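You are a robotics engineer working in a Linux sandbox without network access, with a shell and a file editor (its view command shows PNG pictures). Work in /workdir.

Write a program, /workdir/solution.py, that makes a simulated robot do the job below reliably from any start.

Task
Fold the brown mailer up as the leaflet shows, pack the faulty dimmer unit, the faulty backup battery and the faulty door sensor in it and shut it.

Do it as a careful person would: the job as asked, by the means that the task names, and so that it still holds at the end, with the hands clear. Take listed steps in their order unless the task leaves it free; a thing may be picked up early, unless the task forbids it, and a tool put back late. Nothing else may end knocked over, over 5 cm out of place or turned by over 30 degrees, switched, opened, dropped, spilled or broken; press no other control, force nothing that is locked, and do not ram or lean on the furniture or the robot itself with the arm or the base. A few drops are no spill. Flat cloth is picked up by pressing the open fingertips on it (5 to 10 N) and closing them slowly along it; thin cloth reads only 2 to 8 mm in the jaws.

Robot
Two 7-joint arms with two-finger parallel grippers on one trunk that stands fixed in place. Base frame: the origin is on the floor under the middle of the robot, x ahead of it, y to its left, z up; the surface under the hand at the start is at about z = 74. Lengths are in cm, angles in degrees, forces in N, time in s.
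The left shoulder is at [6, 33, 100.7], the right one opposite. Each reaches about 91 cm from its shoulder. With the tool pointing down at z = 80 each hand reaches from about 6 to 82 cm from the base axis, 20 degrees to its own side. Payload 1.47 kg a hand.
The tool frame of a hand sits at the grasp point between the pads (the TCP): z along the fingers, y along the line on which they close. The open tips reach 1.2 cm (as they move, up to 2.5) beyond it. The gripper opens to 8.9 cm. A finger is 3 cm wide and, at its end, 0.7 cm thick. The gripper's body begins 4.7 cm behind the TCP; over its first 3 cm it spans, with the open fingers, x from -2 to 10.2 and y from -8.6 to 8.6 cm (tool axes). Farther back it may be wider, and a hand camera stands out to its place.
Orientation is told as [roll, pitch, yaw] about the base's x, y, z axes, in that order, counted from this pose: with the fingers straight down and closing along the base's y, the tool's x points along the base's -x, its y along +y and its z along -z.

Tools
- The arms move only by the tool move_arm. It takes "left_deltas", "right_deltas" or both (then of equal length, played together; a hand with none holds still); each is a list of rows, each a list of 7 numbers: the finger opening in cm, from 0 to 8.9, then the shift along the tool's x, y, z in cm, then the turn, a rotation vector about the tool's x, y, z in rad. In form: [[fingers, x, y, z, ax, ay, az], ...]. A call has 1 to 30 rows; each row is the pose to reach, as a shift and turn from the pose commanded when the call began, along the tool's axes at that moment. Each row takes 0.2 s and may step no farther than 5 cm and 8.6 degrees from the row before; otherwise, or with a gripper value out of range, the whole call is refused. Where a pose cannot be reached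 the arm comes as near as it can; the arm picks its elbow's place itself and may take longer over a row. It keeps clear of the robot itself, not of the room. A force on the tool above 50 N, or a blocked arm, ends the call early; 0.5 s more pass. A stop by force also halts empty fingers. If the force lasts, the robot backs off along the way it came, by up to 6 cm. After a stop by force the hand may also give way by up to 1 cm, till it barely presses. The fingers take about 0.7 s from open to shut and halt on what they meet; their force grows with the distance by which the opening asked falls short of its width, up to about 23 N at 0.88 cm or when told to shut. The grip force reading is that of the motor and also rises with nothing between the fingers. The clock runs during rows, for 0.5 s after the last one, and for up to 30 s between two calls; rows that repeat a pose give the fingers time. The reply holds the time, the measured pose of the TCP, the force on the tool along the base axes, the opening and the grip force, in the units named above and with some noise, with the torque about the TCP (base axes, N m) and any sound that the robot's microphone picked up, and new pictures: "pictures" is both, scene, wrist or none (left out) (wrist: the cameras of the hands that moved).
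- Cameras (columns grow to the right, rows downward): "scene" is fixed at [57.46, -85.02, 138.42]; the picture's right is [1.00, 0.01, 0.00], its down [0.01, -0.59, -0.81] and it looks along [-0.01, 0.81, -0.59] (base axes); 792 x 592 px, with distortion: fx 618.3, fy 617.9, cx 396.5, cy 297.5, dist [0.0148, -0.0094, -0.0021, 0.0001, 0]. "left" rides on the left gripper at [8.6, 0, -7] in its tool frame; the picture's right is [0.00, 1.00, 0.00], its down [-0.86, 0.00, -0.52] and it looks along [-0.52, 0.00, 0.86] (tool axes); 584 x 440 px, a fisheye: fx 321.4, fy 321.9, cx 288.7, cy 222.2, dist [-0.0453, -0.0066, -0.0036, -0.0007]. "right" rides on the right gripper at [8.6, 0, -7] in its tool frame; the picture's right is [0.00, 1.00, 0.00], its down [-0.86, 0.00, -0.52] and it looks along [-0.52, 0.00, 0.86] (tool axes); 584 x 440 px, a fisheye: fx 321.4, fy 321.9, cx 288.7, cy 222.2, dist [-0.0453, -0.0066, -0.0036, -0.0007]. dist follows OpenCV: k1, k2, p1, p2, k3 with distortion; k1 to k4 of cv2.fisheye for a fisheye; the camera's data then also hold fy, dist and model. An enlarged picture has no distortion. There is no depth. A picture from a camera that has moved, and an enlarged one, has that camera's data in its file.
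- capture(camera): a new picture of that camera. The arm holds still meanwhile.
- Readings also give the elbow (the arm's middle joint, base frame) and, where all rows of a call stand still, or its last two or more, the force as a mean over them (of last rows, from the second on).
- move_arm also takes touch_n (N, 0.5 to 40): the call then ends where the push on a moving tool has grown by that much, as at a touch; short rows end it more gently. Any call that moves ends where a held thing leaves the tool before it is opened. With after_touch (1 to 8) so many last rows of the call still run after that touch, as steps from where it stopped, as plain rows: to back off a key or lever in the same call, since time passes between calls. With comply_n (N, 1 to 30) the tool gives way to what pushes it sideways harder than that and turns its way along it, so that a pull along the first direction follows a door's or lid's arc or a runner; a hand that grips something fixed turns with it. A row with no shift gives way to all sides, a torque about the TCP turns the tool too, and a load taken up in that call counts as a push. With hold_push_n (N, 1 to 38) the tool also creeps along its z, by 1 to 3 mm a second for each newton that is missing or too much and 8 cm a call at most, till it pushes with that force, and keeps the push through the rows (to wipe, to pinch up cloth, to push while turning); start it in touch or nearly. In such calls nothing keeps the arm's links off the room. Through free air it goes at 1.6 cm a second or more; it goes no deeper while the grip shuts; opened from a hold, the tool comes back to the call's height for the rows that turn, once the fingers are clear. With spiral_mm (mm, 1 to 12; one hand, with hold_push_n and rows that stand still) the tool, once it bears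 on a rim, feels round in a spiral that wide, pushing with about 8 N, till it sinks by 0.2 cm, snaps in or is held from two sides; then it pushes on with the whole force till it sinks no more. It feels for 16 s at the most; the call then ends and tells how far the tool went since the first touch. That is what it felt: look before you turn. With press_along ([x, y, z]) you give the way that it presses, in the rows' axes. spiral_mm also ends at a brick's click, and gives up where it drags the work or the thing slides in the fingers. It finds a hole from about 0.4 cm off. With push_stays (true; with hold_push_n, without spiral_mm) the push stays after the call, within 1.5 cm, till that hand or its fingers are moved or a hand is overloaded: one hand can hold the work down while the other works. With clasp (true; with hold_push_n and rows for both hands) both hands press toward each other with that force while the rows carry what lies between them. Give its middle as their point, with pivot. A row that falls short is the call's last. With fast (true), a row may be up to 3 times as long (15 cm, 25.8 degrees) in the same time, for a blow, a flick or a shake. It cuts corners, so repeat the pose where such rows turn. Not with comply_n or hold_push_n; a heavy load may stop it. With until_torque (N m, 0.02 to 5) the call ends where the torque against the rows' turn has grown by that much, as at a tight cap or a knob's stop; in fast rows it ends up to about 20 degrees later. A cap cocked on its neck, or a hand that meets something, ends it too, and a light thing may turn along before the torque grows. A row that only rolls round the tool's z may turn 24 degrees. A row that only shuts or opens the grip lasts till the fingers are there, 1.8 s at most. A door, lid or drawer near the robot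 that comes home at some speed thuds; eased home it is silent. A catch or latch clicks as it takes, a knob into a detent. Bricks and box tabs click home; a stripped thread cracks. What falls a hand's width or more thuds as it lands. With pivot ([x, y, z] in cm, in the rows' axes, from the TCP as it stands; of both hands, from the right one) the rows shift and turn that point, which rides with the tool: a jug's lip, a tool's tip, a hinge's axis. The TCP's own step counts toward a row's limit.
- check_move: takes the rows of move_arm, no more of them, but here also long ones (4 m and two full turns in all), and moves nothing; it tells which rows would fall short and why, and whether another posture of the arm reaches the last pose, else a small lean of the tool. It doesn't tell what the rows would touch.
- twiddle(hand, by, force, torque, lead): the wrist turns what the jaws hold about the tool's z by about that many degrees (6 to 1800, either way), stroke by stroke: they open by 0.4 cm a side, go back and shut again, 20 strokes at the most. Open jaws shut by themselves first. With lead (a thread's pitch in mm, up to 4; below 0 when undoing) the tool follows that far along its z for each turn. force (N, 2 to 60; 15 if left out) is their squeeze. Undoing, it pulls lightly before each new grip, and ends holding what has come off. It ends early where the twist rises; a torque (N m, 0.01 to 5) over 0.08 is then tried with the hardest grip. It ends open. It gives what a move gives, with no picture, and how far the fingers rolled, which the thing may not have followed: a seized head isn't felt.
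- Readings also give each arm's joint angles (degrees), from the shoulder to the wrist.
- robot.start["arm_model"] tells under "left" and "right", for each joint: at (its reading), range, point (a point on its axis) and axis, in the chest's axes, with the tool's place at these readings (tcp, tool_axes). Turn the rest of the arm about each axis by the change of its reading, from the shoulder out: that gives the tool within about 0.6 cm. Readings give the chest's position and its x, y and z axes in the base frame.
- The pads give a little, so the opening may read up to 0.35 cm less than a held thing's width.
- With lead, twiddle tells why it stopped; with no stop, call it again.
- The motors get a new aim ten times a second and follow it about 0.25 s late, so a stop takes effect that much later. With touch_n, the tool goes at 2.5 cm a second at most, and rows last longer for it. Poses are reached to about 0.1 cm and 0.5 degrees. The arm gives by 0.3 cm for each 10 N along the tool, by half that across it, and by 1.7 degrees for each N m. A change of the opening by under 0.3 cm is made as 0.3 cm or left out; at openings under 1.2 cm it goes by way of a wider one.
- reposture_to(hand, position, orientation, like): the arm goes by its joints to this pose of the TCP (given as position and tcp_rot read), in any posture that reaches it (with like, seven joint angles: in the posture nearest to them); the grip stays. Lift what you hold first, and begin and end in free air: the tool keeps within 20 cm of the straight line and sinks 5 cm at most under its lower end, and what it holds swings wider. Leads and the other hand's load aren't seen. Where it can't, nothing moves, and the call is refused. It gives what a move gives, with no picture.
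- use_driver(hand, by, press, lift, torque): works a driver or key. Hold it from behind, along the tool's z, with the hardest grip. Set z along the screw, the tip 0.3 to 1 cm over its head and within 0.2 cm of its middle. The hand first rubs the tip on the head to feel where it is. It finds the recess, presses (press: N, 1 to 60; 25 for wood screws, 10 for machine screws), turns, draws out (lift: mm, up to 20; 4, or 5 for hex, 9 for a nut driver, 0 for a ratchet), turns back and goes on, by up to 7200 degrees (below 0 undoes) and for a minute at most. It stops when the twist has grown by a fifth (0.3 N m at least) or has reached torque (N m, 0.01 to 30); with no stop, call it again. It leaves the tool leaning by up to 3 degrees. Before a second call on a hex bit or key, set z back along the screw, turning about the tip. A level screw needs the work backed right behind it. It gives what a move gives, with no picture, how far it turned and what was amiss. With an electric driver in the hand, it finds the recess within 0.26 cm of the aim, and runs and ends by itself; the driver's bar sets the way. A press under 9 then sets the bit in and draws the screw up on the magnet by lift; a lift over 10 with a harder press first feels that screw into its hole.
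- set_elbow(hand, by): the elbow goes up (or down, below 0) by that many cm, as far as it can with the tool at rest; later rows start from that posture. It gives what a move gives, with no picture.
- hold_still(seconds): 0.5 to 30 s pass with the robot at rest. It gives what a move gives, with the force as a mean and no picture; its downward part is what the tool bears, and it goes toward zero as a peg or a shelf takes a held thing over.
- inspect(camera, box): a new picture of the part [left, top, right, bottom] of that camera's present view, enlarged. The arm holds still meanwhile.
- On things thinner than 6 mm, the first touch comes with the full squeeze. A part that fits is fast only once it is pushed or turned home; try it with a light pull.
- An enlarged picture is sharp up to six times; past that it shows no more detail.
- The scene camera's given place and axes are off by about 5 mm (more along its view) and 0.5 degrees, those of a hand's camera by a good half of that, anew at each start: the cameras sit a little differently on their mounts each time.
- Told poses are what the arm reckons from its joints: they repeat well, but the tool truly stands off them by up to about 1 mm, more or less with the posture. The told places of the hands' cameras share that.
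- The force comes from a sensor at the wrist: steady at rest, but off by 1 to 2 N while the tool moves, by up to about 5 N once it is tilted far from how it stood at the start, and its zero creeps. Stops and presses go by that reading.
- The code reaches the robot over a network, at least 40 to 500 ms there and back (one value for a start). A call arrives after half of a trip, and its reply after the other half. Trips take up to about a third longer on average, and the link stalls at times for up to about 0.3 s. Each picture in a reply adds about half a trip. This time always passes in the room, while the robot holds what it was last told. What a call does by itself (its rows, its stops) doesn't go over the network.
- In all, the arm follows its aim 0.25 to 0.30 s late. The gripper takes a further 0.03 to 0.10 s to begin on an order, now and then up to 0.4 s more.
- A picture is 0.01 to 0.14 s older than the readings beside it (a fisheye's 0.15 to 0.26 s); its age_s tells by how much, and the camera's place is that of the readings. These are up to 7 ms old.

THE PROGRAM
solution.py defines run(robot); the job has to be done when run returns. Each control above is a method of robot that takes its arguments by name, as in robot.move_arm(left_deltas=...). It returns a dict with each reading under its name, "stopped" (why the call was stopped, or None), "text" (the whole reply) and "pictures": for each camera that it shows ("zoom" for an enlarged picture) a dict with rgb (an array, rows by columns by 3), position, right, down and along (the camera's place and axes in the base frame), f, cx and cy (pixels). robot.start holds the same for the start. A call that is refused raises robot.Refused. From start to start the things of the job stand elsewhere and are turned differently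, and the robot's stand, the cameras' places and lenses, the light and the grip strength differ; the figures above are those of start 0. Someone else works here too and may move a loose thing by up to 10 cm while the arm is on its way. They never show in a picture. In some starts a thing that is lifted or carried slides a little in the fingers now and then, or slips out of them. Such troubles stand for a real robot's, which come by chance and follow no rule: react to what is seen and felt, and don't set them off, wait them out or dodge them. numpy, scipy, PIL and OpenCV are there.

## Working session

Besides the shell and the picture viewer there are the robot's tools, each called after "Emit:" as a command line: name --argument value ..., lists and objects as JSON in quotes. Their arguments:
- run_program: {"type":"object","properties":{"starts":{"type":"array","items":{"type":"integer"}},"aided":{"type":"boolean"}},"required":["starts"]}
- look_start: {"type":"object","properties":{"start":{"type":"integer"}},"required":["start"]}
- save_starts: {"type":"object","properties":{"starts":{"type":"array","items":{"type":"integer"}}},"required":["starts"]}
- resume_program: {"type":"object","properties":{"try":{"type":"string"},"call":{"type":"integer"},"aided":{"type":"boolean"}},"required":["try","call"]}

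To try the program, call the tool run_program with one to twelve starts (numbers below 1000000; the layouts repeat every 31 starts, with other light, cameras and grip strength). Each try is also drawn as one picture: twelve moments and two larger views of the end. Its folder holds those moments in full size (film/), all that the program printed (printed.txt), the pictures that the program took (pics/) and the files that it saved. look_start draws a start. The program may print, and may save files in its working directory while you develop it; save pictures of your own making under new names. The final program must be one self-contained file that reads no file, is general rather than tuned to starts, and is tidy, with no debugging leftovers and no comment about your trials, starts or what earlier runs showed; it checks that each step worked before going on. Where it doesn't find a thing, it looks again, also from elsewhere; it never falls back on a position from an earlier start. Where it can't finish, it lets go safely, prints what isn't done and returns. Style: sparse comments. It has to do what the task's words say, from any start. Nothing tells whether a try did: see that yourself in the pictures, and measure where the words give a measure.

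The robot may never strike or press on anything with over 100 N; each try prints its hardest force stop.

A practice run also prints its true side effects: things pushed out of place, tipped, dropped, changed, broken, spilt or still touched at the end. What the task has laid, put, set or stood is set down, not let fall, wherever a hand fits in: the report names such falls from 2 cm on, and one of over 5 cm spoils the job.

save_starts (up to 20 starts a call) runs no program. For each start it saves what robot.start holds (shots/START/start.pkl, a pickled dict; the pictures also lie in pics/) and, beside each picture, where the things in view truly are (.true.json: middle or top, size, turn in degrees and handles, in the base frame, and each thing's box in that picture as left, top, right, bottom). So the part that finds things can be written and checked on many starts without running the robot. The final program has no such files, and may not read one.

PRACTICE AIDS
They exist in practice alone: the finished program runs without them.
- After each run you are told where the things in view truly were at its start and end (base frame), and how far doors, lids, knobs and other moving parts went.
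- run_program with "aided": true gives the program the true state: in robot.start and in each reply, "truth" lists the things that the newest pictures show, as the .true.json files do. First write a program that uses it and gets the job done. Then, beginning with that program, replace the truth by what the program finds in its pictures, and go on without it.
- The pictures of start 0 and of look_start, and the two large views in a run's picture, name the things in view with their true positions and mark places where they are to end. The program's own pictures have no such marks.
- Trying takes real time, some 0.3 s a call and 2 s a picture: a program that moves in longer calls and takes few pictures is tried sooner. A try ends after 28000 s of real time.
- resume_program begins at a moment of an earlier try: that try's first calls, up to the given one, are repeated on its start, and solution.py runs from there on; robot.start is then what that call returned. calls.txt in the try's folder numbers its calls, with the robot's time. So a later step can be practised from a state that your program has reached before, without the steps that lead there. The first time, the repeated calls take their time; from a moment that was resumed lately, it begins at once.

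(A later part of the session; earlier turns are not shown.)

Emit:
run_program --starts '[9004,20006,40010,60006,80002,100029,120025,140021,160029,180021,200029,220025]'

```text
start 9004: the program ran to its end; ended at 903 s after 493 calls; force stops 0; side effects: none; picture: runs/058_start9004/film.png
truly, at the start (base frame, cm): brown mailer middle [63.5, 7.1, 74.1], turned 108.0 degrees; faulty dimmer unit middle [54.1, 54.7, 74.9], turned 46.0 degrees; brown mailer inside top [63.1, 7.0, 74.3], turned 108.0 degrees; faulty backup battery middle [84.1, 43.9, 74.8], turned 71.0 degrees; faulty door sensor middle [50.9, -21.2, 74.8], turned -146.0 degrees; brown mailer left lid wing middle [49.7, -8.3, 74.1], turned to 0.0 degrees (shut 90.0, open 0.0); brown mailer tuck flap middle [38.3, -1.0, 74.1], turned to -0.0 degrees (shut 90.0, open 0.0); brown mailer lid middle [46.4, 1.6, 74.1], turned to -0.0 degrees (shut 90.0, open 0.0); brown mailer left back ear middle [58.4, -6.0, 74.1], turned to 0.0 degrees (shut 90.0, open 0.0); brown mailer back wall middle [54.9, 4.3, 74.1], turned to -0.0 degrees (shut 90.0, open 0.0); brown mailer right inner wall middle [57.2, 26.6, 74.1], turned to 0.0 degrees (shut 90.0, open 0.0); brown mailer right lid wing middle [43.3, 11.5, 74.1], turned to 0.0 degrees (shut 90.0, open 0.0); brown mailer right wall top middle [58.5, 22.8, 74.1], turned to 0.0 degrees (shut 90.0, open 0.0); brown mailer left outer wall middle [67.4, -4.8, 74.1], turned to -0.0 degrees (shut 90.0, open 0.0); brown mailer left wall top middle [68.6, -8.6, 74.1], turned to 0.0 degrees (shut 90.0, open 0.0); brown mailer right back ear middle [51.7, 14.8, 74.1], turned to 0.0 degrees (shut 90.0, open 0.0)
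truly, at the end (base frame, cm): brown mailer left wall top middle [53.0, -5.4, 81.5], turned to 81.1 degrees (shut 90.0, open 0.0); brown mailer right wall top middle [53.0, -22.4, 81.5], turned to 80.9 degrees (shut 90.0, open 0.0); brown mailer left outer wall middle [53.0, -5.1, 77.8], turned to 89.7 degrees (shut 90.0, open 0.0); brown mailer right outer wall middle [53.0, -22.8, 77.8], turned to 89.7 degrees (shut 90.0, open 0.0); brown mailer left inner wall middle [53.0, -5.8, 78.0], turned to 98.2 degrees (shut 90.0, open 0.0); brown mailer right inner wall middle [53.0, -22.0, 78.0], turned to 98.4 degrees (shut 90.0, open 0.0); brown mailer lid middle [53.0, -13.9, 81.2], turned to 91.5 degrees (shut 90.0, open 0.0); brown mailer front wall middle [47.5, -13.9, 77.8], turned to 89.3 degrees (shut 90.0, open 0.0); brown mailer back wall middle [58.3, -13.9, 77.8], turned to 91.0 degrees (shut 90.0, open 0.0)
truly, parts that move: brown mailer left lid wing turns from 90 (shut) to 0 (open) degrees: 0 at the start, 0 to 161.6 on the way, 94.2 at the end; brown mailer tuck flap turns from 90 (shut) to 0 (open) degrees: -0 at the start, -0 to 123.4 on the way, 88.2 at the end; brown mailer lid turns from 90 (shut) to 0 (open) degrees: -0 at the start, -0.3 to 91.5 on the way, 91.5 at the end; brown mailer left back ear turns from 90 (shut) to 0 (open) degrees: 0 at the start, -76.6 to 153.6 on the way, 89.5 at the end; brown mailer back wall turns from 90 (shut) to 0 (open) degrees: -0 at the start, -0.9 to 162 on the way, 91 at the end; brown mailer right inner wall turns from 90 (shut) to 0 (open) degrees: 0 at the start, -0.2 to 109.5 on the way, 98.4 at the end; brown mailer right lid wing turns from 90 (shut) to 0 (open) degrees: 0 at the start, 0 to 160.9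 on the way, 92.9 at the end; brown mailer right wall top turns from 90 (shut) to 0 (open) degrees: 0 at the start, -0.1 to 98.3 on the way, 80.9 at the end

start 20006: the program ran to its end; ended at 891 s after 467 calls; force stops 0; side effects: none; picture: runs/058_start20006/film.png
truly, at the start (base frame, cm): brown mailer middle [58.0, -4.6, 74.1], turned -116.0 degrees; faulty dimmer unit middle [54.5, 37.5, 74.9], turned -101.0 degrees; brown mailer inside top [58.4, -4.8, 74.3], turned -116.0 degrees; faulty backup battery middle [66.4, 30.8, 74.8], turned -149.0 degrees; faulty door sensor middle [71.8, -36.4, 74.8], turned -78.0 degrees; brown mailer right front ear middle [45.3, -10.6, 74.1], turned to -0.0 degrees (shut 90.0, open 0.0); brown mailer right wall top middle [50.9, -19.5, 74.1], turned to 0.0 degrees (shut 90.0, open 0.0); brown mailer right outer wall middle [52.6, -15.9, 74.1], turned to -0.0 degrees (shut 90.0, open 0.0); brown mailer right inner wall middle [49.2, -23.0, 74.1], turned to 0.0 degrees (shut 90.0, open 0.0); brown mailer left front ear middle [54.7, 9.0, 74.1], turned to -0.0 degrees (shut 90.0, open 0.0); brown mailer front wall middle [49.9, -0.7, 74.1], turned to -0.0 degrees (shut 90.0, open 0.0); brown mailer right back ear middle [61.3, -18.3, 74.1], turned to 0.0 degrees (shut 90.0, open 0.0); brown mailer left inner wall middle [66.9, 13.8, 74.1], turned to 0.0 degrees (shut 90.0, open 0.0); brown mailer left wall top middle [65.2, 10.2, 74.1], turned to 0.0 degrees (shut 90.0, open 0.0); brown mailer left outer wall middle [63.5, 6.6, 74.1], turned to -0.0 degrees (shut 90.0, open 0.0); brown mailer back wall middle [66.2, -8.6, 74.1], turned to -0.0 degrees (shut 90.0, open 0.0)
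truly, at the end (base frame, cm): brown mailer right wall top middle [53.1, -22.7, 81.5], turned to 81.4 degrees (shut 90.0, open 0.0); brown mailer left wall top middle [53.1, -5.6, 81.5], turned to 81.0 degrees (shut 90.0, open 0.0); brown mailer right outer wall middle [53.1, -23.0, 77.8], turned to 89.7 degrees (shut 90.0, open 0.0); brown mailer left outer wall middle [53.1, -5.3, 77.8], turned to 89.7 degrees (shut 90.0, open 0.0); brown mailer right inner wall middle [53.1, -22.3, 78.0], turned to 98.0 degrees (shut 90.0, open 0.0); brown mailer left inner wall middle [53.1, -6.0, 78.0], turned to 98.4 degrees (shut 90.0, open 0.0); brown mailer lid middle [53.1, -14.2, 81.2], turned to 91.5 degrees (shut 90.0, open 0.0); brown mailer front wall middle [47.7, -14.2, 77.8], turned to 89.3 degrees (shut 90.0, open 0.0)
truly, parts that move: brown mailer right front ear turns from 90 (shut) to 0 (open) degrees: -0 at the start, -0 to 157.1 on the way, 89.5 at the end; brown mailer right wall top turns from 90 (shut) to 0 (open) degrees: 0 at the start, -0.3 to 98.3 on the way, 81.4 at the end; brown mailer right outer wall turns from 90 (shut) to 0 (open) degrees: -0 at the start, -0.5 to 90.3 on the way, 89.7 at the end; brown mailer right inner wall turns from 90 (shut) to 0 (open) degrees: 0 at the start, -0.3 to 100.7 on the way, 98 at the end; brown mailer left front ear turns from 90 (shut) to 0 (open) degrees: -0 at the start, -0 to 163.7 on the way, 89.5 at the end; brown mailer front wall turns from 90 (shut) to 0 (open) degrees: -0 at the start, -3.6 to 90 on the way, 89.3 at the end; brown mailer right back ear turns from 90 (shut) to 0 (open) degrees: 0 at the start, -76.6 to 154 on the way, 89.5 at the end; brown mailer left inner wall turns from 90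 (shut) to 0 (open) degrees: 0 at the start, 0 to 110.5 on the way, 98.4 at the end

start 40010: the program ran to its end; ended at 859 s after 491 calls; force stops 1, the hardest at 50 N; side effects: none; picture: runs/058_start40010/film.png
truly, at the start (base frame, cm): brown mailer middle [58.8, -12.3, 74.1], turned -67.0 degrees; faulty dimmer unit middle [66.2, 32.0, 74.9], turned 7.0 degrees; brown mailer inside top [59.2, -12.2, 74.3], turned -67.0 degrees; faulty backup battery middle [50.7, 22.5, 74.8], turned -43.0 degrees; faulty door sensor middle [56.4, -35.6, 74.8], turned 32.0 degrees; brown mailer front wall middle [50.5, -15.8, 74.1], turned to 0.0 degrees (shut 90.0, open 0.0); brown mailer left front ear middle [46.4, -5.7, 74.1], turned to -0.0 degrees (shut 90.0, open 0.0); brown mailer right front ear middle [54.8, -25.8, 74.1], turned to -0.0 degrees (shut 90.0, open 0.0); brown mailer left outer wall middle [54.0, -0.8, 74.1], turned to -0.0 degrees (shut 90.0, open 0.0); brown mailer left inner wall middle [50.9, 6.5, 74.1], turned to 0.0 degrees (shut 90.0, open 0.0); brown mailer right outer wall middle [63.6, -23.8, 74.1], turned to -0.0 degrees (shut 90.0, open 0.0); brown mailer left wall top middle [52.4, 2.9, 74.1], turned to 0.0 degrees (shut 90.0, open 0.0); brown mailer right wall top middle [65.2, -27.5, 74.1], turned to 0.0 degrees (shut 90.0, open 0.0); brown mailer back wall middle [67.2, -8.8, 74.1], turned to -0.0 degrees (shut 90.0, open 0.0); brown mailer left back ear middle [62.8, 1.2, 74.1], turned to 0.0 degrees (shut 90.0, open 0.0); brown mailer right inner wall middle [66.7, -31.1, 74.1], turned to 0.0 degrees (shut 90.0, open 0.0)
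truly, at the end (base frame, cm): brown mailer right wall top middle [53.1, -22.7, 81.5], turned to 81.2 degrees (shut 90.0, open 0.0); brown mailer left wall top middle [53.2, -5.7, 81.5], turned to 81.6 degrees (shut 90.0, open 0.0); brown mailer right outer wall middle [53.1, -23.0, 77.8], turned to 89.7 degrees (shut 90.0, open 0.0); brown mailer left outer wall middle [53.2, -5.3, 77.8], turned to 89.7 degrees (shut 90.0, open 0.0); brown mailer right inner wall middle [53.1, -22.3, 78.0], turned to 98.2 degrees (shut 90.0, open 0.0); brown mailer left inner wall middle [53.2, -6.1, 78.0], turned to 97.8 degrees (shut 90.0, open 0.0); brown mailer lid middle [53.2, -14.2, 81.2], turned to 91.5 degrees (shut 90.0, open 0.0); brown mailer front wall middle [47.7, -14.2, 77.8], turned to 89.3 degrees (shut 90.0, open 0.0); brown mailer back wall middle [58.5, -14.2, 77.8], turned to 91.0 degrees (shut 90.0, open 0.0)
truly, parts that move: brown mailer front wall turns from 90 (shut) to 0 (open) degrees: 0 at the start, -3.9 to 90.1 on the way, 89.3 at the end; brown mailer left front ear turns from 90 (shut) to 0 (open) degrees: -0 at the start, -0 to 161.9 on the way, 89.6 at the end; brown mailer right front ear turns from 90 (shut) to 0 (open) degrees: -0 at the start, -0 to 158.9 on the way, 89.5 at the end; brown mailer left outer wall turns from 90 (shut) to 0 (open) degrees: -0 at the start, -0.2 to 90.3 on the way, 89.7 at the end; brown mailer left inner wall turns from 90 (shut) to 0 (open) degrees: 0 at the start, 0 to 110.6 on the way, 97.8 at the end; brown mailer right outer wall turns from 90 (shut) to 0 (open) degrees: -0 at the start, -0.2 to 90.3 on the way, 89.7 at the end; brown mailer left wall top turns from 90 (shut) to 0 (open) degrees: 0 at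 the start, -1 to 98.2 on the way, 81.6 at the end; brown mailer right wall top turns from 90 (shut) to 0 (open) degrees: 0 at the start, 0 to 98.2 on the way, 81.2 at the end
Setback at raise front: stopped in row 6 (right hand): the force on the tool passed its limit at 50 N (the readings are from after the stop); the commanded pose is now the measured one.

start 60006: the program ran to its end; ended at 832 s after 491 calls; force stops 0; side effects: none; picture: runs/058_start60006/film.png
truly, at the start (base frame, cm): brown mailer middle [68.6, -2.9, 74.1], turned 64.0 degrees; faulty dimmer unit middle [66.3, 20.1, 74.9], turned -74.0 degrees; brown mailer inside top [68.3, -2.8, 74.3], turned 64.0 degrees; faulty backup battery middle [56.0, 23.2, 74.8], turned -73.0 degrees; faulty door sensor middle [55.6, -34.8, 74.8], turned -118.0 degrees; brown mailer left lid wing middle [48.0, -4.4, 74.1], turned to 0.0 degrees (shut 90.0, open 0.0); brown mailer left back ear middle [55.8, -8.8, 74.1], turned to 0.0 degrees (shut 90.0, open 0.0); brown mailer left inner wall middle [59.6, -21.2, 74.1], turned to 0.0 degrees (shut 90.0, open 0.0); brown mailer tuck flap middle [44.9, 8.8, 74.1], turned to -0.0 degrees (shut 90.0, open 0.0); brown mailer left wall top middle [61.3, -17.7, 74.1], turned to 0.0 degrees (shut 90.0, open 0.0); brown mailer left outer wall middle [63.1, -14.1, 74.1], turned to -0.0 degrees (shut 90.0, open 0.0); brown mailer right lid wing middle [57.2, 14.3, 74.1], turned to 0.0 degrees (shut 90.0, open 0.0); brown mailer lid middle [52.5, 5.0, 74.1], turned to -0.0 degrees (shut 90.0, open 0.0); brown mailer back wall middle [60.5, 1.1, 74.1], turned to -0.0 degrees (shut 90.0, open 0.0); brown mailer right back ear middle [65.4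, 10.8, 74.1], turned to 0.0 degrees (shut 90.0, open 0.0); brown mailer left front ear middle [71.8, -16.6, 74.1], turned to -0.0 degrees (shut 90.0, open 0.0)
truly, at the end (base frame, cm): brown mailer right wall top middle [53.1, -22.7, 81.5], turned to 81.4 degrees (shut 90.0, open 0.0); brown mailer left wall top middle [53.0, -5.6, 81.5], turned to 81.1 degrees (shut 90.0, open 0.0); brown mailer right outer wall middle [53.1, -23.0, 77.8], turned to 89.7 degrees (shut 90.0, open 0.0); brown mailer left outer wall middle [53.0, -5.3, 77.8], turned to 89.7 degrees (shut 90.0, open 0.0); brown mailer right inner wall middle [53.1, -22.3, 78.0], turned to 98.0 degrees (shut 90.0, open 0.0); brown mailer left inner wall middle [53.0, -6.0, 78.0], turned to 98.3 degrees (shut 90.0, open 0.0); brown mailer lid middle [53.1, -14.1, 81.2], turned to 91.5 degrees (shut 90.0, open 0.0); brown mailer front wall middle [47.6, -14.2, 77.8], turned to 89.3 degrees (shut 90.0, open 0.0)
truly, parts that move: brown mailer left lid wing turns from 90 (shut) to 0 (open) degrees: 0 at the start, 0 to 162.5 on the way, 94.3 at the end; brown mailer left back ear turns from 90 (shut) to 0 (open) degrees: 0 at the start, -76.1 to 153.1 on the way, 89.5 at the end; brown mailer left inner wall turns from 90 (shut) to 0 (open) degrees: 0 at the start, 0 to 110.6 on the way, 98.3 at the end; brown mailer tuck flap turns from 90 (shut) to 0 (open) degrees: -0 at the start, -0.4 to 126.6 on the way, 88.2 at the end; brown mailer left wall top turns from 90 (shut) to 0 (open) degrees: 0 at the start, -1 to 98.6 on the way, 81.1 at the end; brown mailer left outer wall turns from 90 (shut) to 0 (open) degrees: -0 at the start, -0.2 to 90.3 on the way, 89.7 at the end; brown mailer right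 lid wing turns from 90 (shut) to 0 (open) degrees: 0 at the start, 0 to 161.3 on the way, 93.6 at the end; brown mailer lid turns from 90 (shut) to 0 (open) degrees: -0 at the start, -0.9 to 91.5 on the way, 91.5 at the end

start 80002: the program ran to its end; ended at 806 s after 466 calls; force stops 0; side effects: none; picture: runs/058_start80002/film.png
truly, at the start (base frame, cm): brown mailer middle [58.4, -7.6, 74.1], turned -110.0 degrees; faulty dimmer unit middle [50.2, 17.6, 74.9], turned -164.0 degrees; brown mailer inside top [58.7, -7.7, 74.3], turned -110.0 degrees; faulty backup battery middle [54.2, 32.0, 74.8], turned -120.0 degrees; faulty door sensor middle [66.2, -36.8, 74.8], turned -38.0 degrees; brown mailer right inner wall middle [51.4, -26.7, 74.1], turned to 0.0 degrees (shut 90.0, open 0.0); brown mailer right wall top middle [52.7, -23.1, 74.1], turned to 0.0 degrees (shut 90.0, open 0.0); brown mailer right outer wall middle [54.1, -19.3, 74.1], turned to -0.0 degrees (shut 90.0, open 0.0); brown mailer right back ear middle [63.0, -20.8, 74.1], turned to 0.0 degrees (shut 90.0, open 0.0); brown mailer left front ear middle [53.7, 5.7, 74.1], turned to -0.0 degrees (shut 90.0, open 0.0); brown mailer right front ear middle [46.3, -14.8, 74.1], turned to -0.0 degrees (shut 90.0, open 0.0); brown mailer right lid wing middle [71.6, -23.4, 74.1], turned to 0.0 degrees (shut 90.0, open 0.0); brown mailer left inner wall middle [65.3, 11.6, 74.1], turned to 0.0 degrees (shut 90.0, open 0.0); brown mailer left wall top middle [64.0, 7.9, 74.1], turned to 0.0 degrees (shut 90.0, open 0.0); brown mailer left outer wall middle [62.6, 4.2, 74.1], turned to -0.0 degrees (shut 90.0, open 0.0); brown mailer back wall middle [66.9, -10.6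, 74.1], turned to -0.0 degrees (shut 90.0, open 0.0)
truly, at the end (base frame, cm): brown mailer right wall top middle [53.0, -22.6, 81.5], turned to 81.5 degrees (shut 90.0, open 0.0); brown mailer left wall top middle [52.9, -5.5, 81.5], turned to 81.5 degrees (shut 90.0, open 0.0); brown mailer right outer wall middle [53.0, -22.9, 77.8], turned to 89.7 degrees (shut 90.0, open 0.0); brown mailer left outer wall middle [52.9, -5.2, 77.8], turned to 89.7 degrees (shut 90.0, open 0.0); brown mailer right inner wall middle [53.0, -22.2, 78.0], turned to 97.9 degrees (shut 90.0, open 0.0); brown mailer left inner wall middle [52.9, -5.9, 78.0], turned to 97.9 degrees (shut 90.0, open 0.0); brown mailer lid middle [53.0, -14.0, 81.2], turned to 91.5 degrees (shut 90.0, open 0.0); brown mailer front wall middle [47.5, -14.1, 77.8], turned to 89.3 degrees (shut 90.0, open 0.0)
truly, parts that move: brown mailer right inner wall turns from 90 (shut) to 0 (open) degrees: 0 at the start, 0 to 109.6 on the way, 97.9 at the end; brown mailer right wall top turns from 90 (shut) to 0 (open) degrees: 0 at the start, 0 to 98.3 on the way, 81.5 at the end; brown mailer right outer wall turns from 90 (shut) to 0 (open) degrees: -0 at the start, -2.3 to 90.3 on the way, 89.7 at the end; brown mailer right back ear turns from 90 (shut) to 0 (open) degrees: 0 at the start, -76.5 to 155.3 on the way, 89.5 at the end; brown mailer left front ear turns from 90 (shut) to 0 (open) degrees: -0 at the start, -0 to 160.9 on the way, 89.5 at the end; brown mailer right front ear turns from 90 (shut) to 0 (open) degrees: -0 at the start, -0 to 167.6 on the way, 89.5 at the end; brown mailer right lid wing turns from 90 (shut) to 0 (open) degrees: 0 at the start, 0 to 162.4 on the way, 94 at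 the end; brown mailer left inner wall turns from 90 (shut) to 0 (open) degrees: 0 at the start, 0 to 109.9 on the way, 97.9 at the end

start 100029: the program ran to its end; ended at 876 s after 469 calls; force stops 0; side effects: none; picture: runs/058_start100029/film.png
truly, at the start (base frame, cm): brown mailer middle [59.3, 3.2, 74.1], turned -48.0 degrees; faulty dimmer unit middle [61.6, 33.4, 74.9], turned -171.0 degrees; brown mailer inside top [59.6, 3.4, 74.3], turned -48.0 degrees; faulty backup battery middle [74.6, 33.7, 74.8], turned -32.0 degrees; faulty door sensor middle [47.0, -30.1, 74.8], turned 25.0 degrees; brown mailer front wall middle [52.6, -2.9, 74.1], turned to 0.0 degrees (shut 90.0, open 0.0); brown mailer right front ear middle [60.0, -10.9, 74.1], turned to -0.0 degrees (shut 90.0, open 0.0); brown mailer left front ear middle [45.4, 5.3, 74.1], turned to -0.0 degrees (shut 90.0, open 0.0); brown mailer left inner wall middle [45.7, 18.3, 74.1], turned to 0.0 degrees (shut 90.0, open 0.0); brown mailer right outer wall middle [67.7, -6.1, 74.1], turned to -0.0 degrees (shut 90.0, open 0.0); brown mailer left wall top middle [48.3, 15.4, 74.1], turned to 0.0 degrees (shut 90.0, open 0.0); brown mailer right wall top middle [70.4, -9.1, 74.1], turned to 0.0 degrees (shut 90.0, open 0.0); brown mailer left outer wall middle [51.0, 12.4, 74.1], turned to -0.0 degrees (shut 90.0, open 0.0); brown mailer right inner wall middle [73.0, -12.0, 74.1], turned to 0.0 degrees (shut 90.0, open 0.0); brown mailer left back ear middle [58.6, 17.2, 74.1], turned to 0.0 degrees (shut 90.0, open 0.0); brown mailer back wall middle [66.1, 9.2, 74.1], turned to -0.0 degrees (shut 90.0, open 0.0)
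truly, at the end (base frame, cm): brown mailer left wall top middle [53.0, -5.3, 81.5], turned to 81.5 degrees (shut 90.0, open 0.0); brown mailer right wall top middle [53.1, -22.4, 81.5], turned to 81.3 degrees (shut 90.0, open 0.0); brown mailer left outer wall middle [53.0, -5.0, 77.8], turned to 89.7 degrees (shut 90.0, open 0.0); brown mailer right outer wall middle [53.1, -22.7, 77.8], turned to 89.7 degrees (shut 90.0, open 0.0); brown mailer left inner wall middle [53.0, -5.7, 78.0], turned to 97.8 degrees (shut 90.0, open 0.0); brown mailer right inner wall middle [53.1, -22.0, 78.0], turned to 98.1 degrees (shut 90.0, open 0.0); brown mailer right lid wing middle [53.3, -21.4, 78.5], turned to 93.7 degrees (shut 90.0, open 0.0); brown mailer lid middle [53.1, -13.9, 81.2], turned to 91.5 degrees (shut 90.0, open 0.0); brown mailer front wall middle [47.6, -13.9, 77.8], turned to 89.3 degrees (shut 90.0, open 0.0); brown mailer back wall middle [58.4, -13.8, 77.8], turned to 91.0 degrees (shut 90.0, open 0.0)
truly, parts that move: brown mailer front wall turns from 90 (shut) to 0 (open) degrees: 0 at the start, -3.5 to 89.8 on the way, 89.3 at the end; brown mailer right front ear turns from 90 (shut) to 0 (open) degrees: -0 at the start, -0 to 164.6 on the way, 89.5 at the end; brown mailer left front ear turns from 90 (shut) to 0 (open) degrees: -0 at the start, -0 to 161.8 on the way, 89.5 at the end; brown mailer left inner wall turns from 90 (shut) to 0 (open) degrees: 0 at the start, 0 to 110.3 on the way, 97.8 at the end; brown mailer right outer wall turns from 90 (shut) to 0 (open) degrees: -0 at the start, -1.9 to 90.3 on the way, 89.7 at the end; brown mailer left wall top turns from 90 (shut) to 0 (open) degrees: 0 at the start, -1.1 to 98.9 on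 the way, 81.5 at the end; brown mailer right wall top turns from 90 (shut) to 0 (open) degrees: 0 at the start, -0.2 to 98.2 on the way, 81.3 at the end; brown mailer left outer wall turns from 90 (shut) to 0 (open) degrees: -0 at the start, -0.2 to 90.3 on the way, 89.7 at the end

start 120025: the program ran to its end; ended at 843 s after 470 calls; force stops 0; side effects: none; picture: runs/058_start120025/film.png
truly, at the start (base frame, cm): brown mailer middle [57.2, -16.8, 74.1], turned -42.0 degrees; faulty dimmer unit middle [60.4, 36.8, 74.9], turned 94.0 degrees; brown mailer inside top [57.5, -16.5, 74.3], turned -42.0 degrees; faulty backup battery middle [59.5, 19.4, 74.8], turned -93.0 degrees; faulty door sensor middle [49.1, -36.8, 74.8], turned 144.0 degrees; brown mailer left inner wall middle [41.9, -3.2, 74.1], turned to 0.0 degrees (shut 90.0, open 0.0); brown mailer left front ear middle [43.1, -16.2, 74.1], turned to -0.0 degrees (shut 90.0, open 0.0); brown mailer left wall top middle [44.9, -5.8, 74.1], turned to 0.0 degrees (shut 90.0, open 0.0); brown mailer left back ear middle [55.0, -2.9, 74.1], turned to 0.0 degrees (shut 90.0, open 0.0); brown mailer left lid wing middle [61.3, 3.5, 74.1], turned to 0.0 degrees (shut 90.0, open 0.0); brown mailer front wall middle [51.2, -23.5, 74.1], turned to 0.0 degrees (shut 90.0, open 0.0); brown mailer left outer wall middle [47.8, -8.5, 74.1], turned to -0.0 degrees (shut 90.0, open 0.0); brown mailer right front ear middle [59.4, -30.7, 74.1], turned to -0.0 degrees (shut 90.0, open 0.0); brown mailer lid middle [69.1, -3.3, 74.1], turned to -0.0 degrees (shut 90.0, open 0.0); brown mailer back wall middle [63.2, -10.0, 74.1], turned to -0.0 degrees (shut 90.0, open 0.0); brown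 mailer right outer wall middle [66.5, -25.1, 74.1], turned to -0.0 degrees (shut 90.0, open 0.0)
truly, at the end (base frame, cm): brown mailer middle [52.9, -14.0, 74.1], turned -90.0 degrees; brown mailer left wall top middle [52.9, -5.4, 81.5], turned to 81.5 degrees (shut 90.0, open 0.0); brown mailer right wall top middle [52.9, -22.5, 81.5], turned to 83.4 degrees (shut 90.0, open 0.0); brown mailer left outer wall middle [52.9, -5.1, 77.8], turned to 89.7 degrees (shut 90.0, open 0.0); brown mailer right outer wall middle [52.9, -22.8, 77.8], turned to 89.7 degrees (shut 90.0, open 0.0); brown mailer left inner wall middle [52.9, -5.8, 78.0], turned to 97.9 degrees (shut 90.0, open 0.0); brown mailer right inner wall middle [52.9, -22.1, 77.9], turned to 96.0 degrees (shut 90.0, open 0.0); brown mailer right lid wing middle [53.1, -21.5, 78.5], turned to 93.3 degrees (shut 90.0, open 0.0); brown mailer lid middle [52.9, -14.0, 81.2], turned to 91.5 degrees (shut 90.0, open 0.0); brown mailer front wall middle [47.5, -13.9, 77.8], turned to 89.3 degrees (shut 90.0, open 0.0); brown mailer tuck flap middle [47.8, -13.9, 77.7], turned to 88.2 degrees (shut 90.0, open 0.0); brown mailer back wall middle [58.2, -14.0, 77.8], turned to 91.0 degrees (shut 90.0, open 0.0)
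truly, parts that move: brown mailer left inner wall turns from 90 (shut) to 0 (open) degrees: 0 at the start, 0 to 110 on the way, 97.9 at the end; brown mailer left front ear turns from 90 (shut) to 0 (open) degrees: -0 at the start, -0 to 162.4 on the way, 89.5 at the end; brown mailer left wall top turns from 90 (shut) to 0 (open) degrees: 0 at the start, -1 to 98.4 on the way, 81.5 at the end; brown mailer left back ear turns from 90 (shut) to 0 (open) degrees: 0 at the start, -76.7 to 152.5 on the way, 89.5 at the end; brown mailer left lid wing turns from 90 (shut) to 0 (open) degrees: 0 at the start, 0 to 160 on the way, 93.6 at the end; brown mailer front wall turns from 90 (shut) to 0 (open) degrees: 0 at the start, -3.7 to 89.9 on the way, 89.3 at the end; brown mailer left outer wall turns from 90 (shut) to 0 (open) degrees: -0 at the start, -0.2 to 90.3 on the way, 89.7 at the end; brown mailer right front ear turns from 90 (shut) to 0 (open) degrees: -0 at the start, -0 to 161.8 on the way, 89.5 at the end

start 140021: the program ran to its end; ended at 858 s after 490 calls; force stops 0; side effects: none; picture: runs/058_start140021/film.png
truly, at the start (base frame, cm): brown mailer middle [60.7, -2.8, 74.1], turned 178.0 degrees; faulty dimmer unit middle [77.3, 25.6, 74.9], turned 177.0 degrees; brown mailer inside top [60.6, -3.2, 74.3], turned 178.0 degrees; faulty backup battery middle [65.3, 29.2, 74.8], turned 91.0 degrees; faulty door sensor middle [46.9, -32.3, 74.8], turned -46.0 degrees; brown mailer right front ear middle [50.0, 6.5, 74.1], turned to -0.0 degrees (shut 90.0, open 0.0); brown mailer right lid wing middle [49.8, -20.3, 74.1], turned to 0.0 degrees (shut 90.0, open 0.0); brown mailer right back ear middle [49.5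, -11.4, 74.1], turned to 0.0 degrees (shut 90.0, open 0.0); brown mailer right inner wall middle [40.3, -2.2, 74.1], turned to 0.0 degrees (shut 90.0, open 0.0); brown mailer right wall top middle [44.2, -2.3, 74.1], turned to 0.0 degrees (shut 90.0, open 0.0); brown mailer right outer wall middle [48.2, -2.4, 74.1], turned to -0.0 degrees (shut 90.0, open 0.0); brown mailer front wall middle [60.9, 6.3, 74.1], turned to 0.0 degrees (shut 90.0, open 0.0); brown mailer lid middle [60.2, -20.7, 74.1], turned to -0.0 degrees (shut 90.0, open 0.0); brown mailer tuck flap middle [59.9, -29.2, 74.1], turned to -0.0 degrees (shut 90.0, open 0.0); brown mailer back wall middle [60.4, -11.8, 74.1], turned to -0.0 degrees (shut 90.0, open 0.0); brown mailer left front ear middle [71.8, 5.9, 74.1], turned to -0.0 degrees (shut 90.0, open 0.0)
truly, at the end (base frame, cm): brown mailer right wall top middle [52.9, -22.5, 81.5], turned to 81.3 degrees (shut 90.0, open 0.0); brown mailer left wall top middle [52.8, -5.5, 81.5], turned to 81.4 degrees (shut 90.0, open 0.0); brown mailer right outer wall middle [52.9, -22.9, 77.8], turned to 89.7 degrees (shut 90.0, open 0.0); brown mailer left outer wall middle [52.8, -5.2, 77.8], turned to 89.7 degrees (shut 90.0, open 0.0); brown mailer right inner wall middle [52.9, -22.2, 78.0], turned to 98.1 degrees (shut 90.0, open 0.0); brown mailer left inner wall middle [52.8, -5.9, 78.0], turned to 98.0 degrees (shut 90.0, open 0.0); brown mailer lid middle [52.9, -14.0, 81.2], turned to 91.5 degrees (shut 90.0, open 0.0); brown mailer front wall middle [47.4, -14.0, 77.8], turned to 89.3 degrees (shut 90.0, open 0.0)
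truly, parts that move: brown mailer right front ear turns from 90 (shut) to 0 (open) degrees: -0 at the start, -0 to 159.4 on the way, 89.5 at the end; brown mailer right lid wing turns from 90 (shut) to 0 (open) degrees: 0 at the start, 0 to 163.1 on the way, 94 at the end; brown mailer right back ear turns from 90 (shut) to 0 (open) degrees: 0 at the start, -75.4 to 154.9 on the way, 89.5 at the end; brown mailer right inner wall turns from 90 (shut) to 0 (open) degrees: 0 at the start, 0 to 109.7 on the way, 98.1 at the end; brown mailer right wall top turns from 90 (shut) to 0 (open) degrees: 0 at the start, 0 to 98.2 on the way, 81.3 at the end; brown mailer right outer wall turns from 90 (shut) to 0 (open) degrees: -0 at the start, -2 to 90.3 on the way, 89.7 at the end; brown mailer front wall turns from 90 (shut) to 0 (open) degrees: 0 at the start, -3.7 to 89.9 on the way, 89.3 at the end; brown mailer lid turns from 90 (shut) to 0 (open) degrees: -0 at the start, -0.4 to 91.5 on the way, 91.5 at the end

start 160029: the program ran to its end; ended at 1045 s after 577 calls; force stops 0; side effects: none; picture: runs/058_start160029/film.png
truly, at the start (base frame, cm): brown mailer middle [69.8, 0.1, 74.1], turned 61.0 degrees; faulty dimmer unit middle [63.0, 37.4, 74.9], turned 4.0 degrees; brown mailer inside top [69.4, 0.3, 74.3], turned 61.0 degrees; faulty backup battery middle [70.8, 26.1, 74.8], turned -73.0 degrees; faulty door sensor middle [59.9, -30.3, 74.8], turned 107.0 degrees; brown mailer left lid wing middle [49.1, -0.4, 74.1], turned to 0.0 degrees (shut 90.0, open 0.0); brown mailer left back ear middle [56.7, -5.2, 74.1], turned to 0.0 degrees (shut 90.0, open 0.0); brown mailer left inner wall middle [59.9, -17.8, 74.1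], turned to 0.0 degrees (shut 90.0, open 0.0); brown mailer left wall top middle [61.8, -14.4, 74.1], turned to 0.0 degrees (shut 90.0, open 0.0); brown mailer left outer wall middle [63.7, -10.9, 74.1], turned to -0.0 degrees (shut 90.0, open 0.0); brown mailer lid middle [54.0, 8.7, 74.1], turned to -0.0 degrees (shut 90.0, open 0.0); brown mailer back wall middle [61.8, 4.5, 74.1], turned to -0.0 degrees (shut 90.0, open 0.0); brown mailer tuck flap middle [46.5, 12.8, 74.1], turned to -0.0 degrees (shut 90.0, open 0.0); brown mailer left front ear middle [72.3, -13.7, 74.1], turned to -0.0 degrees (shut 90.0, open 0.0); brown mailer right lid wing middle [59.1, 17.8, 74.1], turned to 0.0 degrees (shut 90.0, open 0.0); brown mailer right back ear middle [67.2, 13.9, 74.1], turned to 0.0 degrees (shut 90.0, open 0.0)
truly, at the end (base frame, cm): brown mailer right wall top middle [58.9, -22.5, 81.5], turned to 81.0 degrees (shut 90.0, open 0.0); brown mailer left wall top middle [58.8, -5.5, 81.5], turned to 81.8 degrees (shut 90.0, open 0.0); brown mailer right outer wall middle [58.9, -22.8, 77.8], turned to 89.7 degrees (shut 90.0, open 0.0); brown mailer left outer wall middle [58.8, -5.1, 77.8], turned to 89.7 degrees (shut 90.0, open 0.0); brown mailer right inner wall middle [58.9, -22.1, 78.0], turned to 98.4 degrees (shut 90.0, open 0.0); brown mailer left inner wall middle [58.8, -5.8, 78.0], turned to 97.6 degrees (shut 90.0, open 0.0); brown mailer lid middle [58.9, -14.0, 81.2], turned to 91.5 degrees (shut 90.0, open 0.0); brown mailer front wall middle [53.4, -14.0, 77.8], turned to 89.3 degrees (shut 90.0, open 0.0); brown mailer back wall middle [64.2, -14.0, 77.8], turned to 91.0 degrees (shut 90.0, open 0.0)
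truly, parts that move: brown mailer left lid wing turns from 90 (shut) to 0 (open) degrees: 0 at the start, 0 to 161.2 on the way, 94.3 at the end; brown mailer left back ear turns from 90 (shut) to 0 (open) degrees: 0 at the start, -74.2 to 152.5 on the way, 89.5 at the end; brown mailer left inner wall turns from 90 (shut) to 0 (open) degrees: 0 at the start, 0 to 108.2 on the way, 97.6 at the end; brown mailer left wall top turns from 90 (shut) to 0 (open) degrees: 0 at the start, -1.1 to 98.3 on the way, 81.8 at the end; brown mailer left outer wall turns from 90 (shut) to 0 (open) degrees: -0 at the start, -0.7 to 90.3 on the way, 89.7 at the end; brown mailer lid turns from 90 (shut) to 0 (open) degrees: -0 at the start, -0.2 to 91.5 on the way, 91.5 at the end; brown mailer back wall turns from 90 (shut) to 0 (open) degrees: -0 at the start, -1 to 161.3 on the way, 91 at the end; brown mailer tuck flap turns from 90 (shut) to 0 (open) degrees: -0 at the start, -0.3 to 126.5 on the way, 88.2 at the end
Setback at hold front right: its check failed.

start 180021: the program ran to its end; ended at 1147 s after 613 calls; force stops 0; side effects: none; picture: runs/058_start180021/film.png
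truly, at the start (base frame, cm): brown mailer middle [65.3, -5.0, 74.1], turned 71.0 degrees; faulty dimmer unit middle [55.4, 14.8, 74.9], turned -61.0 degrees; brown mailer inside top [64.9, -4.9, 74.3], turned 71.0 degrees; faulty backup battery middle [55.8, 34.1, 74.8], turned -20.0 degrees; faulty door sensor middle [52.9, -39.4, 74.8], turned -21.0 degrees; brown mailer right lid wing middle [51.8, 10.7, 74.1], turned to 0.0 degrees (shut 90.0, open 0.0); brown mailer right back ear middle [60.5, 8.2, 74.1], turned to 0.0 degrees (shut 90.0, open 0.0); brown mailer tuck flap middle [40.3, 3.7, 74.1], turned to -0.0 degrees (shut 90.0, open 0.0); brown mailer lid middle [48.4, 0.9, 74.1], turned to -0.0 degrees (shut 90.0, open 0.0); brown mailer right inner wall middle [72.0, 14.3, 74.1], turned to 0.0 degrees (shut 90.0, open 0.0); brown mailer right wall top middle [70.7, 10.6, 74.1], turned to 0.0 degrees (shut 90.0, open 0.0); brown mailer left lid wing middle [45.0, -9.0, 74.1], turned to 0.0 degrees (shut 90.0, open 0.0); brown mailer back wall middle [56.8, -2.0, 74.1], turned to -0.0 degrees (shut 90.0, open 0.0); brown mailer right outer wall middle [69.4, 6.8, 74.1], turned to -0.0 degrees (shut 90.0, open 0.0); brown mailer left back ear middle [53.3, -12.4, 74.1], turned to 0.0 degrees (shut 90.0, open 0.0); brown mailer left wall top middle [59.9, -20.6, 74.1], turned to 0.0 degrees (shut 90.0, open 0.0)
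truly, at the end (base frame, cm): brown mailer left wall top middle [53.0, -5.5, 81.5], turned to 81.6 degrees (shut 90.0, open 0.0); brown mailer right wall top middle [52.8, -22.5, 81.5], turned to 82.1 degrees (shut 90.0, open 0.0); brown mailer left outer wall middle [53.0, -5.1, 77.8], turned to 89.7 degrees (shut 90.0, open 0.0); brown mailer right outer wall middle [52.8, -22.8, 77.8], turned to 89.7 degrees (shut 90.0, open 0.0); brown mailer left inner wall middle [53.0, -5.8, 78.0], turned to 97.8 degrees (shut 90.0, open 0.0); brown mailer right inner wall middle [52.8, -22.1, 78.0], turned to 97.2 degrees (shut 90.0, open 0.0); brown mailer lid middle [52.9, -14.0, 81.2], turned to 91.5 degrees (shut 90.0, open 0.0); brown mailer front wall middle [47.5, -13.9, 77.8], turned to 89.3 degrees (shut 90.0, open 0.0)
truly, parts that move: brown mailer right lid wing turns from 90 (shut) to 0 (open) degrees: 0 at the start, -1.4 to 161.9 on the way, 93.8 at the end; brown mailer right back ear turns from 90 (shut) to 0 (open) degrees: 0 at the start, -75.5 to 160.4 on the way, 89.5 at the end; brown mailer tuck flap turns from 90 (shut) to 0 (open) degrees: -0 at the start, -0 to 121.9 on the way, 88.2 at the end; brown mailer lid turns from 90 (shut) to 0 (open) degrees: -0 at the start, -0.4 to 91.5 on the way, 91.5 at the end; brown mailer right inner wall turns from 90 (shut) to 0 (open) degrees: 0 at the start, 0 to 109.8 on the way, 97.2 at the end; brown mailer right wall top turns from 90 (shut) to 0 (open) degrees: 0 at the start, 0 to 98.2 on the way, 82.1 at the end; brown mailer left lid wing turns from 90 (shut) to 0 (open) degrees: 0 at the start, 0 to 160 on the way, 92.6 at the end; brown mailer back wall turns from 90 (shut) to 0 (open) degrees: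 -0 at the start, -1.1 to 161.7 on the way, 91 at the end
Setback at side wall left: its check failed.
An item has slipped out of the fingers.
Setback at pack battery: its check failed.
An item has slipped out of the fingers.
Setback at pack dimmer: its check failed.

start 200029: the program ran to its end; ended at 946 s after 479 calls; force stops 0; side effects: none; picture: runs/058_start200029/film.png
truly, at the start (base frame, cm): brown mailer middle [62.3, 2.6, 74.1], turned 83.0 degrees; faulty dimmer unit middle [58.4, 48.6, 74.9], turned -16.0 degrees; brown mailer inside top [61.9, 2.6, 74.3], turned 83.0 degrees; faulty backup battery middle [52.5, 30.9, 74.8], turned 93.0 degrees; faulty door sensor middle [48.8, -18.0, 74.8], turned -108.0 degrees; brown mailer right lid wing middle [45.9, 15.2, 74.1], turned to 0.0 degrees (shut 90.0, open 0.0); brown mailer right back ear middle [54.9, 14.5, 74.1], turned to 0.0 degrees (shut 90.0, open 0.0); brown mailer left lid wing middle [43.2, -5.5, 74.1], turned to 0.0 degrees (shut 90.0, open 0.0); brown mailer left back ear middle [52.1, -7.1, 74.1], turned to 0.0 degrees (shut 90.0, open 0.0); brown mailer right inner wall middle [64.9, 22.8, 74.1], turned to 0.0 degrees (shut 90.0, open 0.0); brown mailer right wall top middle [64.4, 18.9, 74.1], turned to 0.0 degrees (shut 90.0, open 0.0); brown mailer lid middle [44.5, 4.9, 74.1], turned to -0.0 degrees (shut 90.0, open 0.0); brown mailer back wall middle [53.3, 3.7, 74.1], turned to -0.0 degrees (shut 90.0, open 0.0); brown mailer right outer wall middle [63.9, 15.0, 74.1], turned to -0.0 degrees (shut 90.0, open 0.0); brown mailer tuck flap middle [36.1, 5.9, 74.1], turned to -0.0 degrees (shut 90.0, open 0.0); brown mailer left outer wall middle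 [60.7, -9.8, 74.1], turned to -0.0 degrees (shut 90.0, open 0.0)
truly, at the end (base frame, cm): brown mailer middle [52.8, -13.9, 74.1], turned -90.0 degrees; brown mailer left wall top middle [52.8, -5.4, 81.5], turned to 81.7 degrees (shut 90.0, open 0.0); brown mailer right wall top middle [52.8, -22.4, 81.5], turned to 81.6 degrees (shut 90.0, open 0.0); brown mailer left outer wall middle [52.8, -5.1, 77.8], turned to 89.7 degrees (shut 90.0, open 0.0); brown mailer right outer wall middle [52.8, -22.8, 77.8], turned to 89.7 degrees (shut 90.0, open 0.0); brown mailer left inner wall middle [52.8, -5.8, 78.0], turned to 97.7 degrees (shut 90.0, open 0.0); brown mailer right inner wall middle [52.8, -22.1, 78.0], turned to 97.8 degrees (shut 90.0, open 0.0); brown mailer right lid wing middle [53.0, -21.5, 78.5], turned to 93.5 degrees (shut 90.0, open 0.0); brown mailer lid middle [52.8, -13.9, 81.2], turned to 91.5 degrees (shut 90.0, open 0.0); brown mailer front wall middle [47.4, -13.9, 77.8], turned to 89.3 degrees (shut 90.0, open 0.0); brown mailer tuck flap middle [47.7, -13.9, 77.7], turned to 88.2 degrees (shut 90.0, open 0.0)
truly, parts that move: brown mailer right lid wing turns from 90 (shut) to 0 (open) degrees: 0 at the start, -0.2 to 161.7 on the way, 93.5 at the end; brown mailer right back ear turns from 90 (shut) to 0 (open) degrees: 0 at the start, -76.1 to 160.3 on the way, 89.5 at the end; brown mailer left lid wing turns from 90 (shut) to 0 (open) degrees: 0 at the start, 0 to 160.9 on the way, 94.1 at the end; brown mailer left back ear turns from 90 (shut) to 0 (open) degrees: 0 at the start, -76.1 to 152.6 on the way, 89.5 at the end; brown mailer right inner wall turns from 90 (shut) to 0 (open) degrees: 0 at the start, -0.2 to 110.3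 on the way, 97.8 at the end; brown mailer right wall top turns from 90 (shut) to 0 (open) degrees: 0 at the start, -0.1 to 98.3 on the way, 81.6 at the end; brown mailer lid turns from 90 (shut) to 0 (open) degrees: -0 at the start, -0.3 to 91.5 on the way, 91.5 at the end; brown mailer back wall turns from 90 (shut) to 0 (open) degrees: -0 at the start, -1 to 161.9 on the way, 91 at the end

start 220025: the program ran to its end; ended at 831 s after 481 calls; force stops 0; side effects: none; picture: runs/058_start220025/film.png
truly, at the start (base frame, cm): brown mailer middle [59.4, -4.6, 74.1], turned -141.0 degrees; faulty dimmer unit middle [59.6, 34.0, 74.9], turned -149.0 degrees; brown mailer inside top [59.7, -4.9, 74.3], turned -141.0 degrees; faulty backup battery middle [61.8, 22.2, 74.8], turned 78.0 degrees; faulty door sensor middle [53.8, -32.6, 74.8], turned -61.0 degrees; brown mailer right inner wall middle [43.5, -17.3, 74.1], turned to 0.0 degrees (shut 90.0, open 0.0); brown mailer right wall top middle [46.5, -14.8, 74.1], turned to 0.0 degrees (shut 90.0, open 0.0); brown mailer right outer wall middle [49.7, -12.3, 74.1], turned to -0.0 degrees (shut 90.0, open 0.0); brown mailer right back ear middle [56.5, -18.3, 74.1], turned to 0.0 degrees (shut 90.0, open 0.0); brown mailer right front ear middle [45.4, -4.4, 74.1], turned to -0.0 degrees (shut 90.0, open 0.0); brown mailer right lid wing middle [62.4, -25.0, 74.1], turned to 0.0 degrees (shut 90.0, open 0.0); brown mailer back wall middle [65.1, -11.6, 74.1], turned to -0.0 degrees (shut 90.0, open 0.0); brown mailer front wall middle [53.8, 2.5, 74.1], turned to 0.0 degrees (shut 90.0, open 0.0); brown mailer lid middle [70.6, -18.6, 74.1], turned to -0.0 degrees (shut 90.0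, open 0.0); brown mailer tuck flap middle [75.9, -25.3, 74.1], turned to -0.0 degrees (shut 90.0, open 0.0); brown mailer left back ear middle [73.5, -4.7, 74.1], turned to 0.0 degrees (shut 90.0, open 0.0)
truly, at the end (base frame, cm): brown mailer left wall top middle [55.1, -5.3, 81.5], turned to 81.1 degrees (shut 90.0, open 0.0); brown mailer right wall top middle [55.0, -22.4, 81.5], turned to 81.2 degrees (shut 90.0, open 0.0); brown mailer left outer wall middle [55.1, -5.0, 77.8], turned to 89.7 degrees (shut 90.0, open 0.0); brown mailer right outer wall middle [55.0, -22.7, 77.8], turned to 89.7 degrees (shut 90.0, open 0.0); brown mailer left inner wall middle [55.1, -5.7, 78.0], turned to 98.2 degrees (shut 90.0, open 0.0); brown mailer right inner wall middle [55.0, -22.0, 78.0], turned to 98.1 degrees (shut 90.0, open 0.0); brown mailer lid middle [55.1, -13.9, 81.2], turned to 91.5 degrees (shut 90.0, open 0.0); brown mailer front wall middle [49.6, -13.8, 77.8], turned to 89.3 degrees (shut 90.0, open 0.0)
truly, parts that move: brown mailer right inner wall turns from 90 (shut) to 0 (open) degrees: 0 at the start, -0.2 to 109.5 on the way, 98.1 at the end; brown mailer right wall top turns from 90 (shut) to 0 (open) degrees: 0 at the start, -0.2 to 98.2 on the way, 81.2 at the end; brown mailer right outer wall turns from 90 (shut) to 0 (open) degrees: -0 at the start, -0.2 to 90.3 on the way, 89.7 at the end; brown mailer right back ear turns from 90 (shut) to 0 (open) degrees: 0 at the start, -75 to 153.7 on the way, 89.5 at the end; brown mailer right front ear turns from 90 (shut) to 0 (open) degrees: -0 at the start, -0 to 154.4 on the way, 89.5 at the end; brown mailer right lid wing turns from 90 (shut) to 0 (open) degrees: 0 at the start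, 0 to 161 on the way, 92.7 at the end; brown mailer back wall turns from 90 (shut) to 0 (open) degrees: -0 at the start, -0.9 to 161.6 on the way, 91 at the end; brown mailer front wall turns from 90 (shut) to 0 (open) degrees: 0 at the start, -3.6 to 89.9 on the way, 89.3 at the end
```

```bash
cd /workdir; ls; cmp solution.py dev/v058/solution.py && echo same; wc solution.py; ls -d */ | head -50; cat dev/mont.py
```

```text
dev
pics
runs
shots
solution.py
start0
v
same
 1340  8275 61490 solution.py
dev/
pics/
runs/
shots/
start0/
v/
import sys,glob
from PIL import Image, ImageDraw
def mont(fs,out,cols=2,w=792):
    ims=[Image.open(f).convert('RGB') for f in fs]
    h=int(w*0.75); rows=(len(ims)+cols-1)//cols
    W=Image.new('RGB',(cols*w,rows*h))
    for i,(f,im) in enumerate(zip(fs,ims)):
        im=im.resize((w,int(im.height*w/im.width)),Image.LANCZOS); ImageDraw.Draw(im).text((4,4),f.split('/')[-1],fill=(255,255,0))
        W.paste(im,((i%cols)*w,(i//cols)*h))
    W.save(out)
if __name__=='__main__':
    cols=int(sys.argv[1]); w=int(sys.argv[2]); mont(sys.argv[3:],'/workdir/v/m.png',cols,w)
```

```bash
cd /workdir; ls runs | tail -20; d=$(ls -d runs/058* | head -1); ls $d | head -30; ls $d/pics | tail -30
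```

```text
057_start10
057_start11
057_start17
057_start21
057_start22
057_start37
057_start38
057_start4
058_start100029
058_start120025
058_start140021
058_start160029
058_start180021
058_start200029
058_start20006
058_start220025
058_start40010
058_start60006
058_start80002
058_start9004
calls.txt
film
film.png
pics
printed.txt
solution.py
468_scene.json
468_scene.png
469_left.json
469_left.png
470_right.json
470_right.png
473_scene.json
473_scene.png
474_left.json
474_left.png
475_right.json
475_right.png
481_scene.json
481_scene.png
482_left.json
482_left.png
483_right.json
483_right.png
488_scene.json
488_scene.png
489_left.json
489_left.png
490_right.json
490_right.png
501_scene.json
501_scene.png
502_left.json
502_left.png
503_right.json
503_right.png
```

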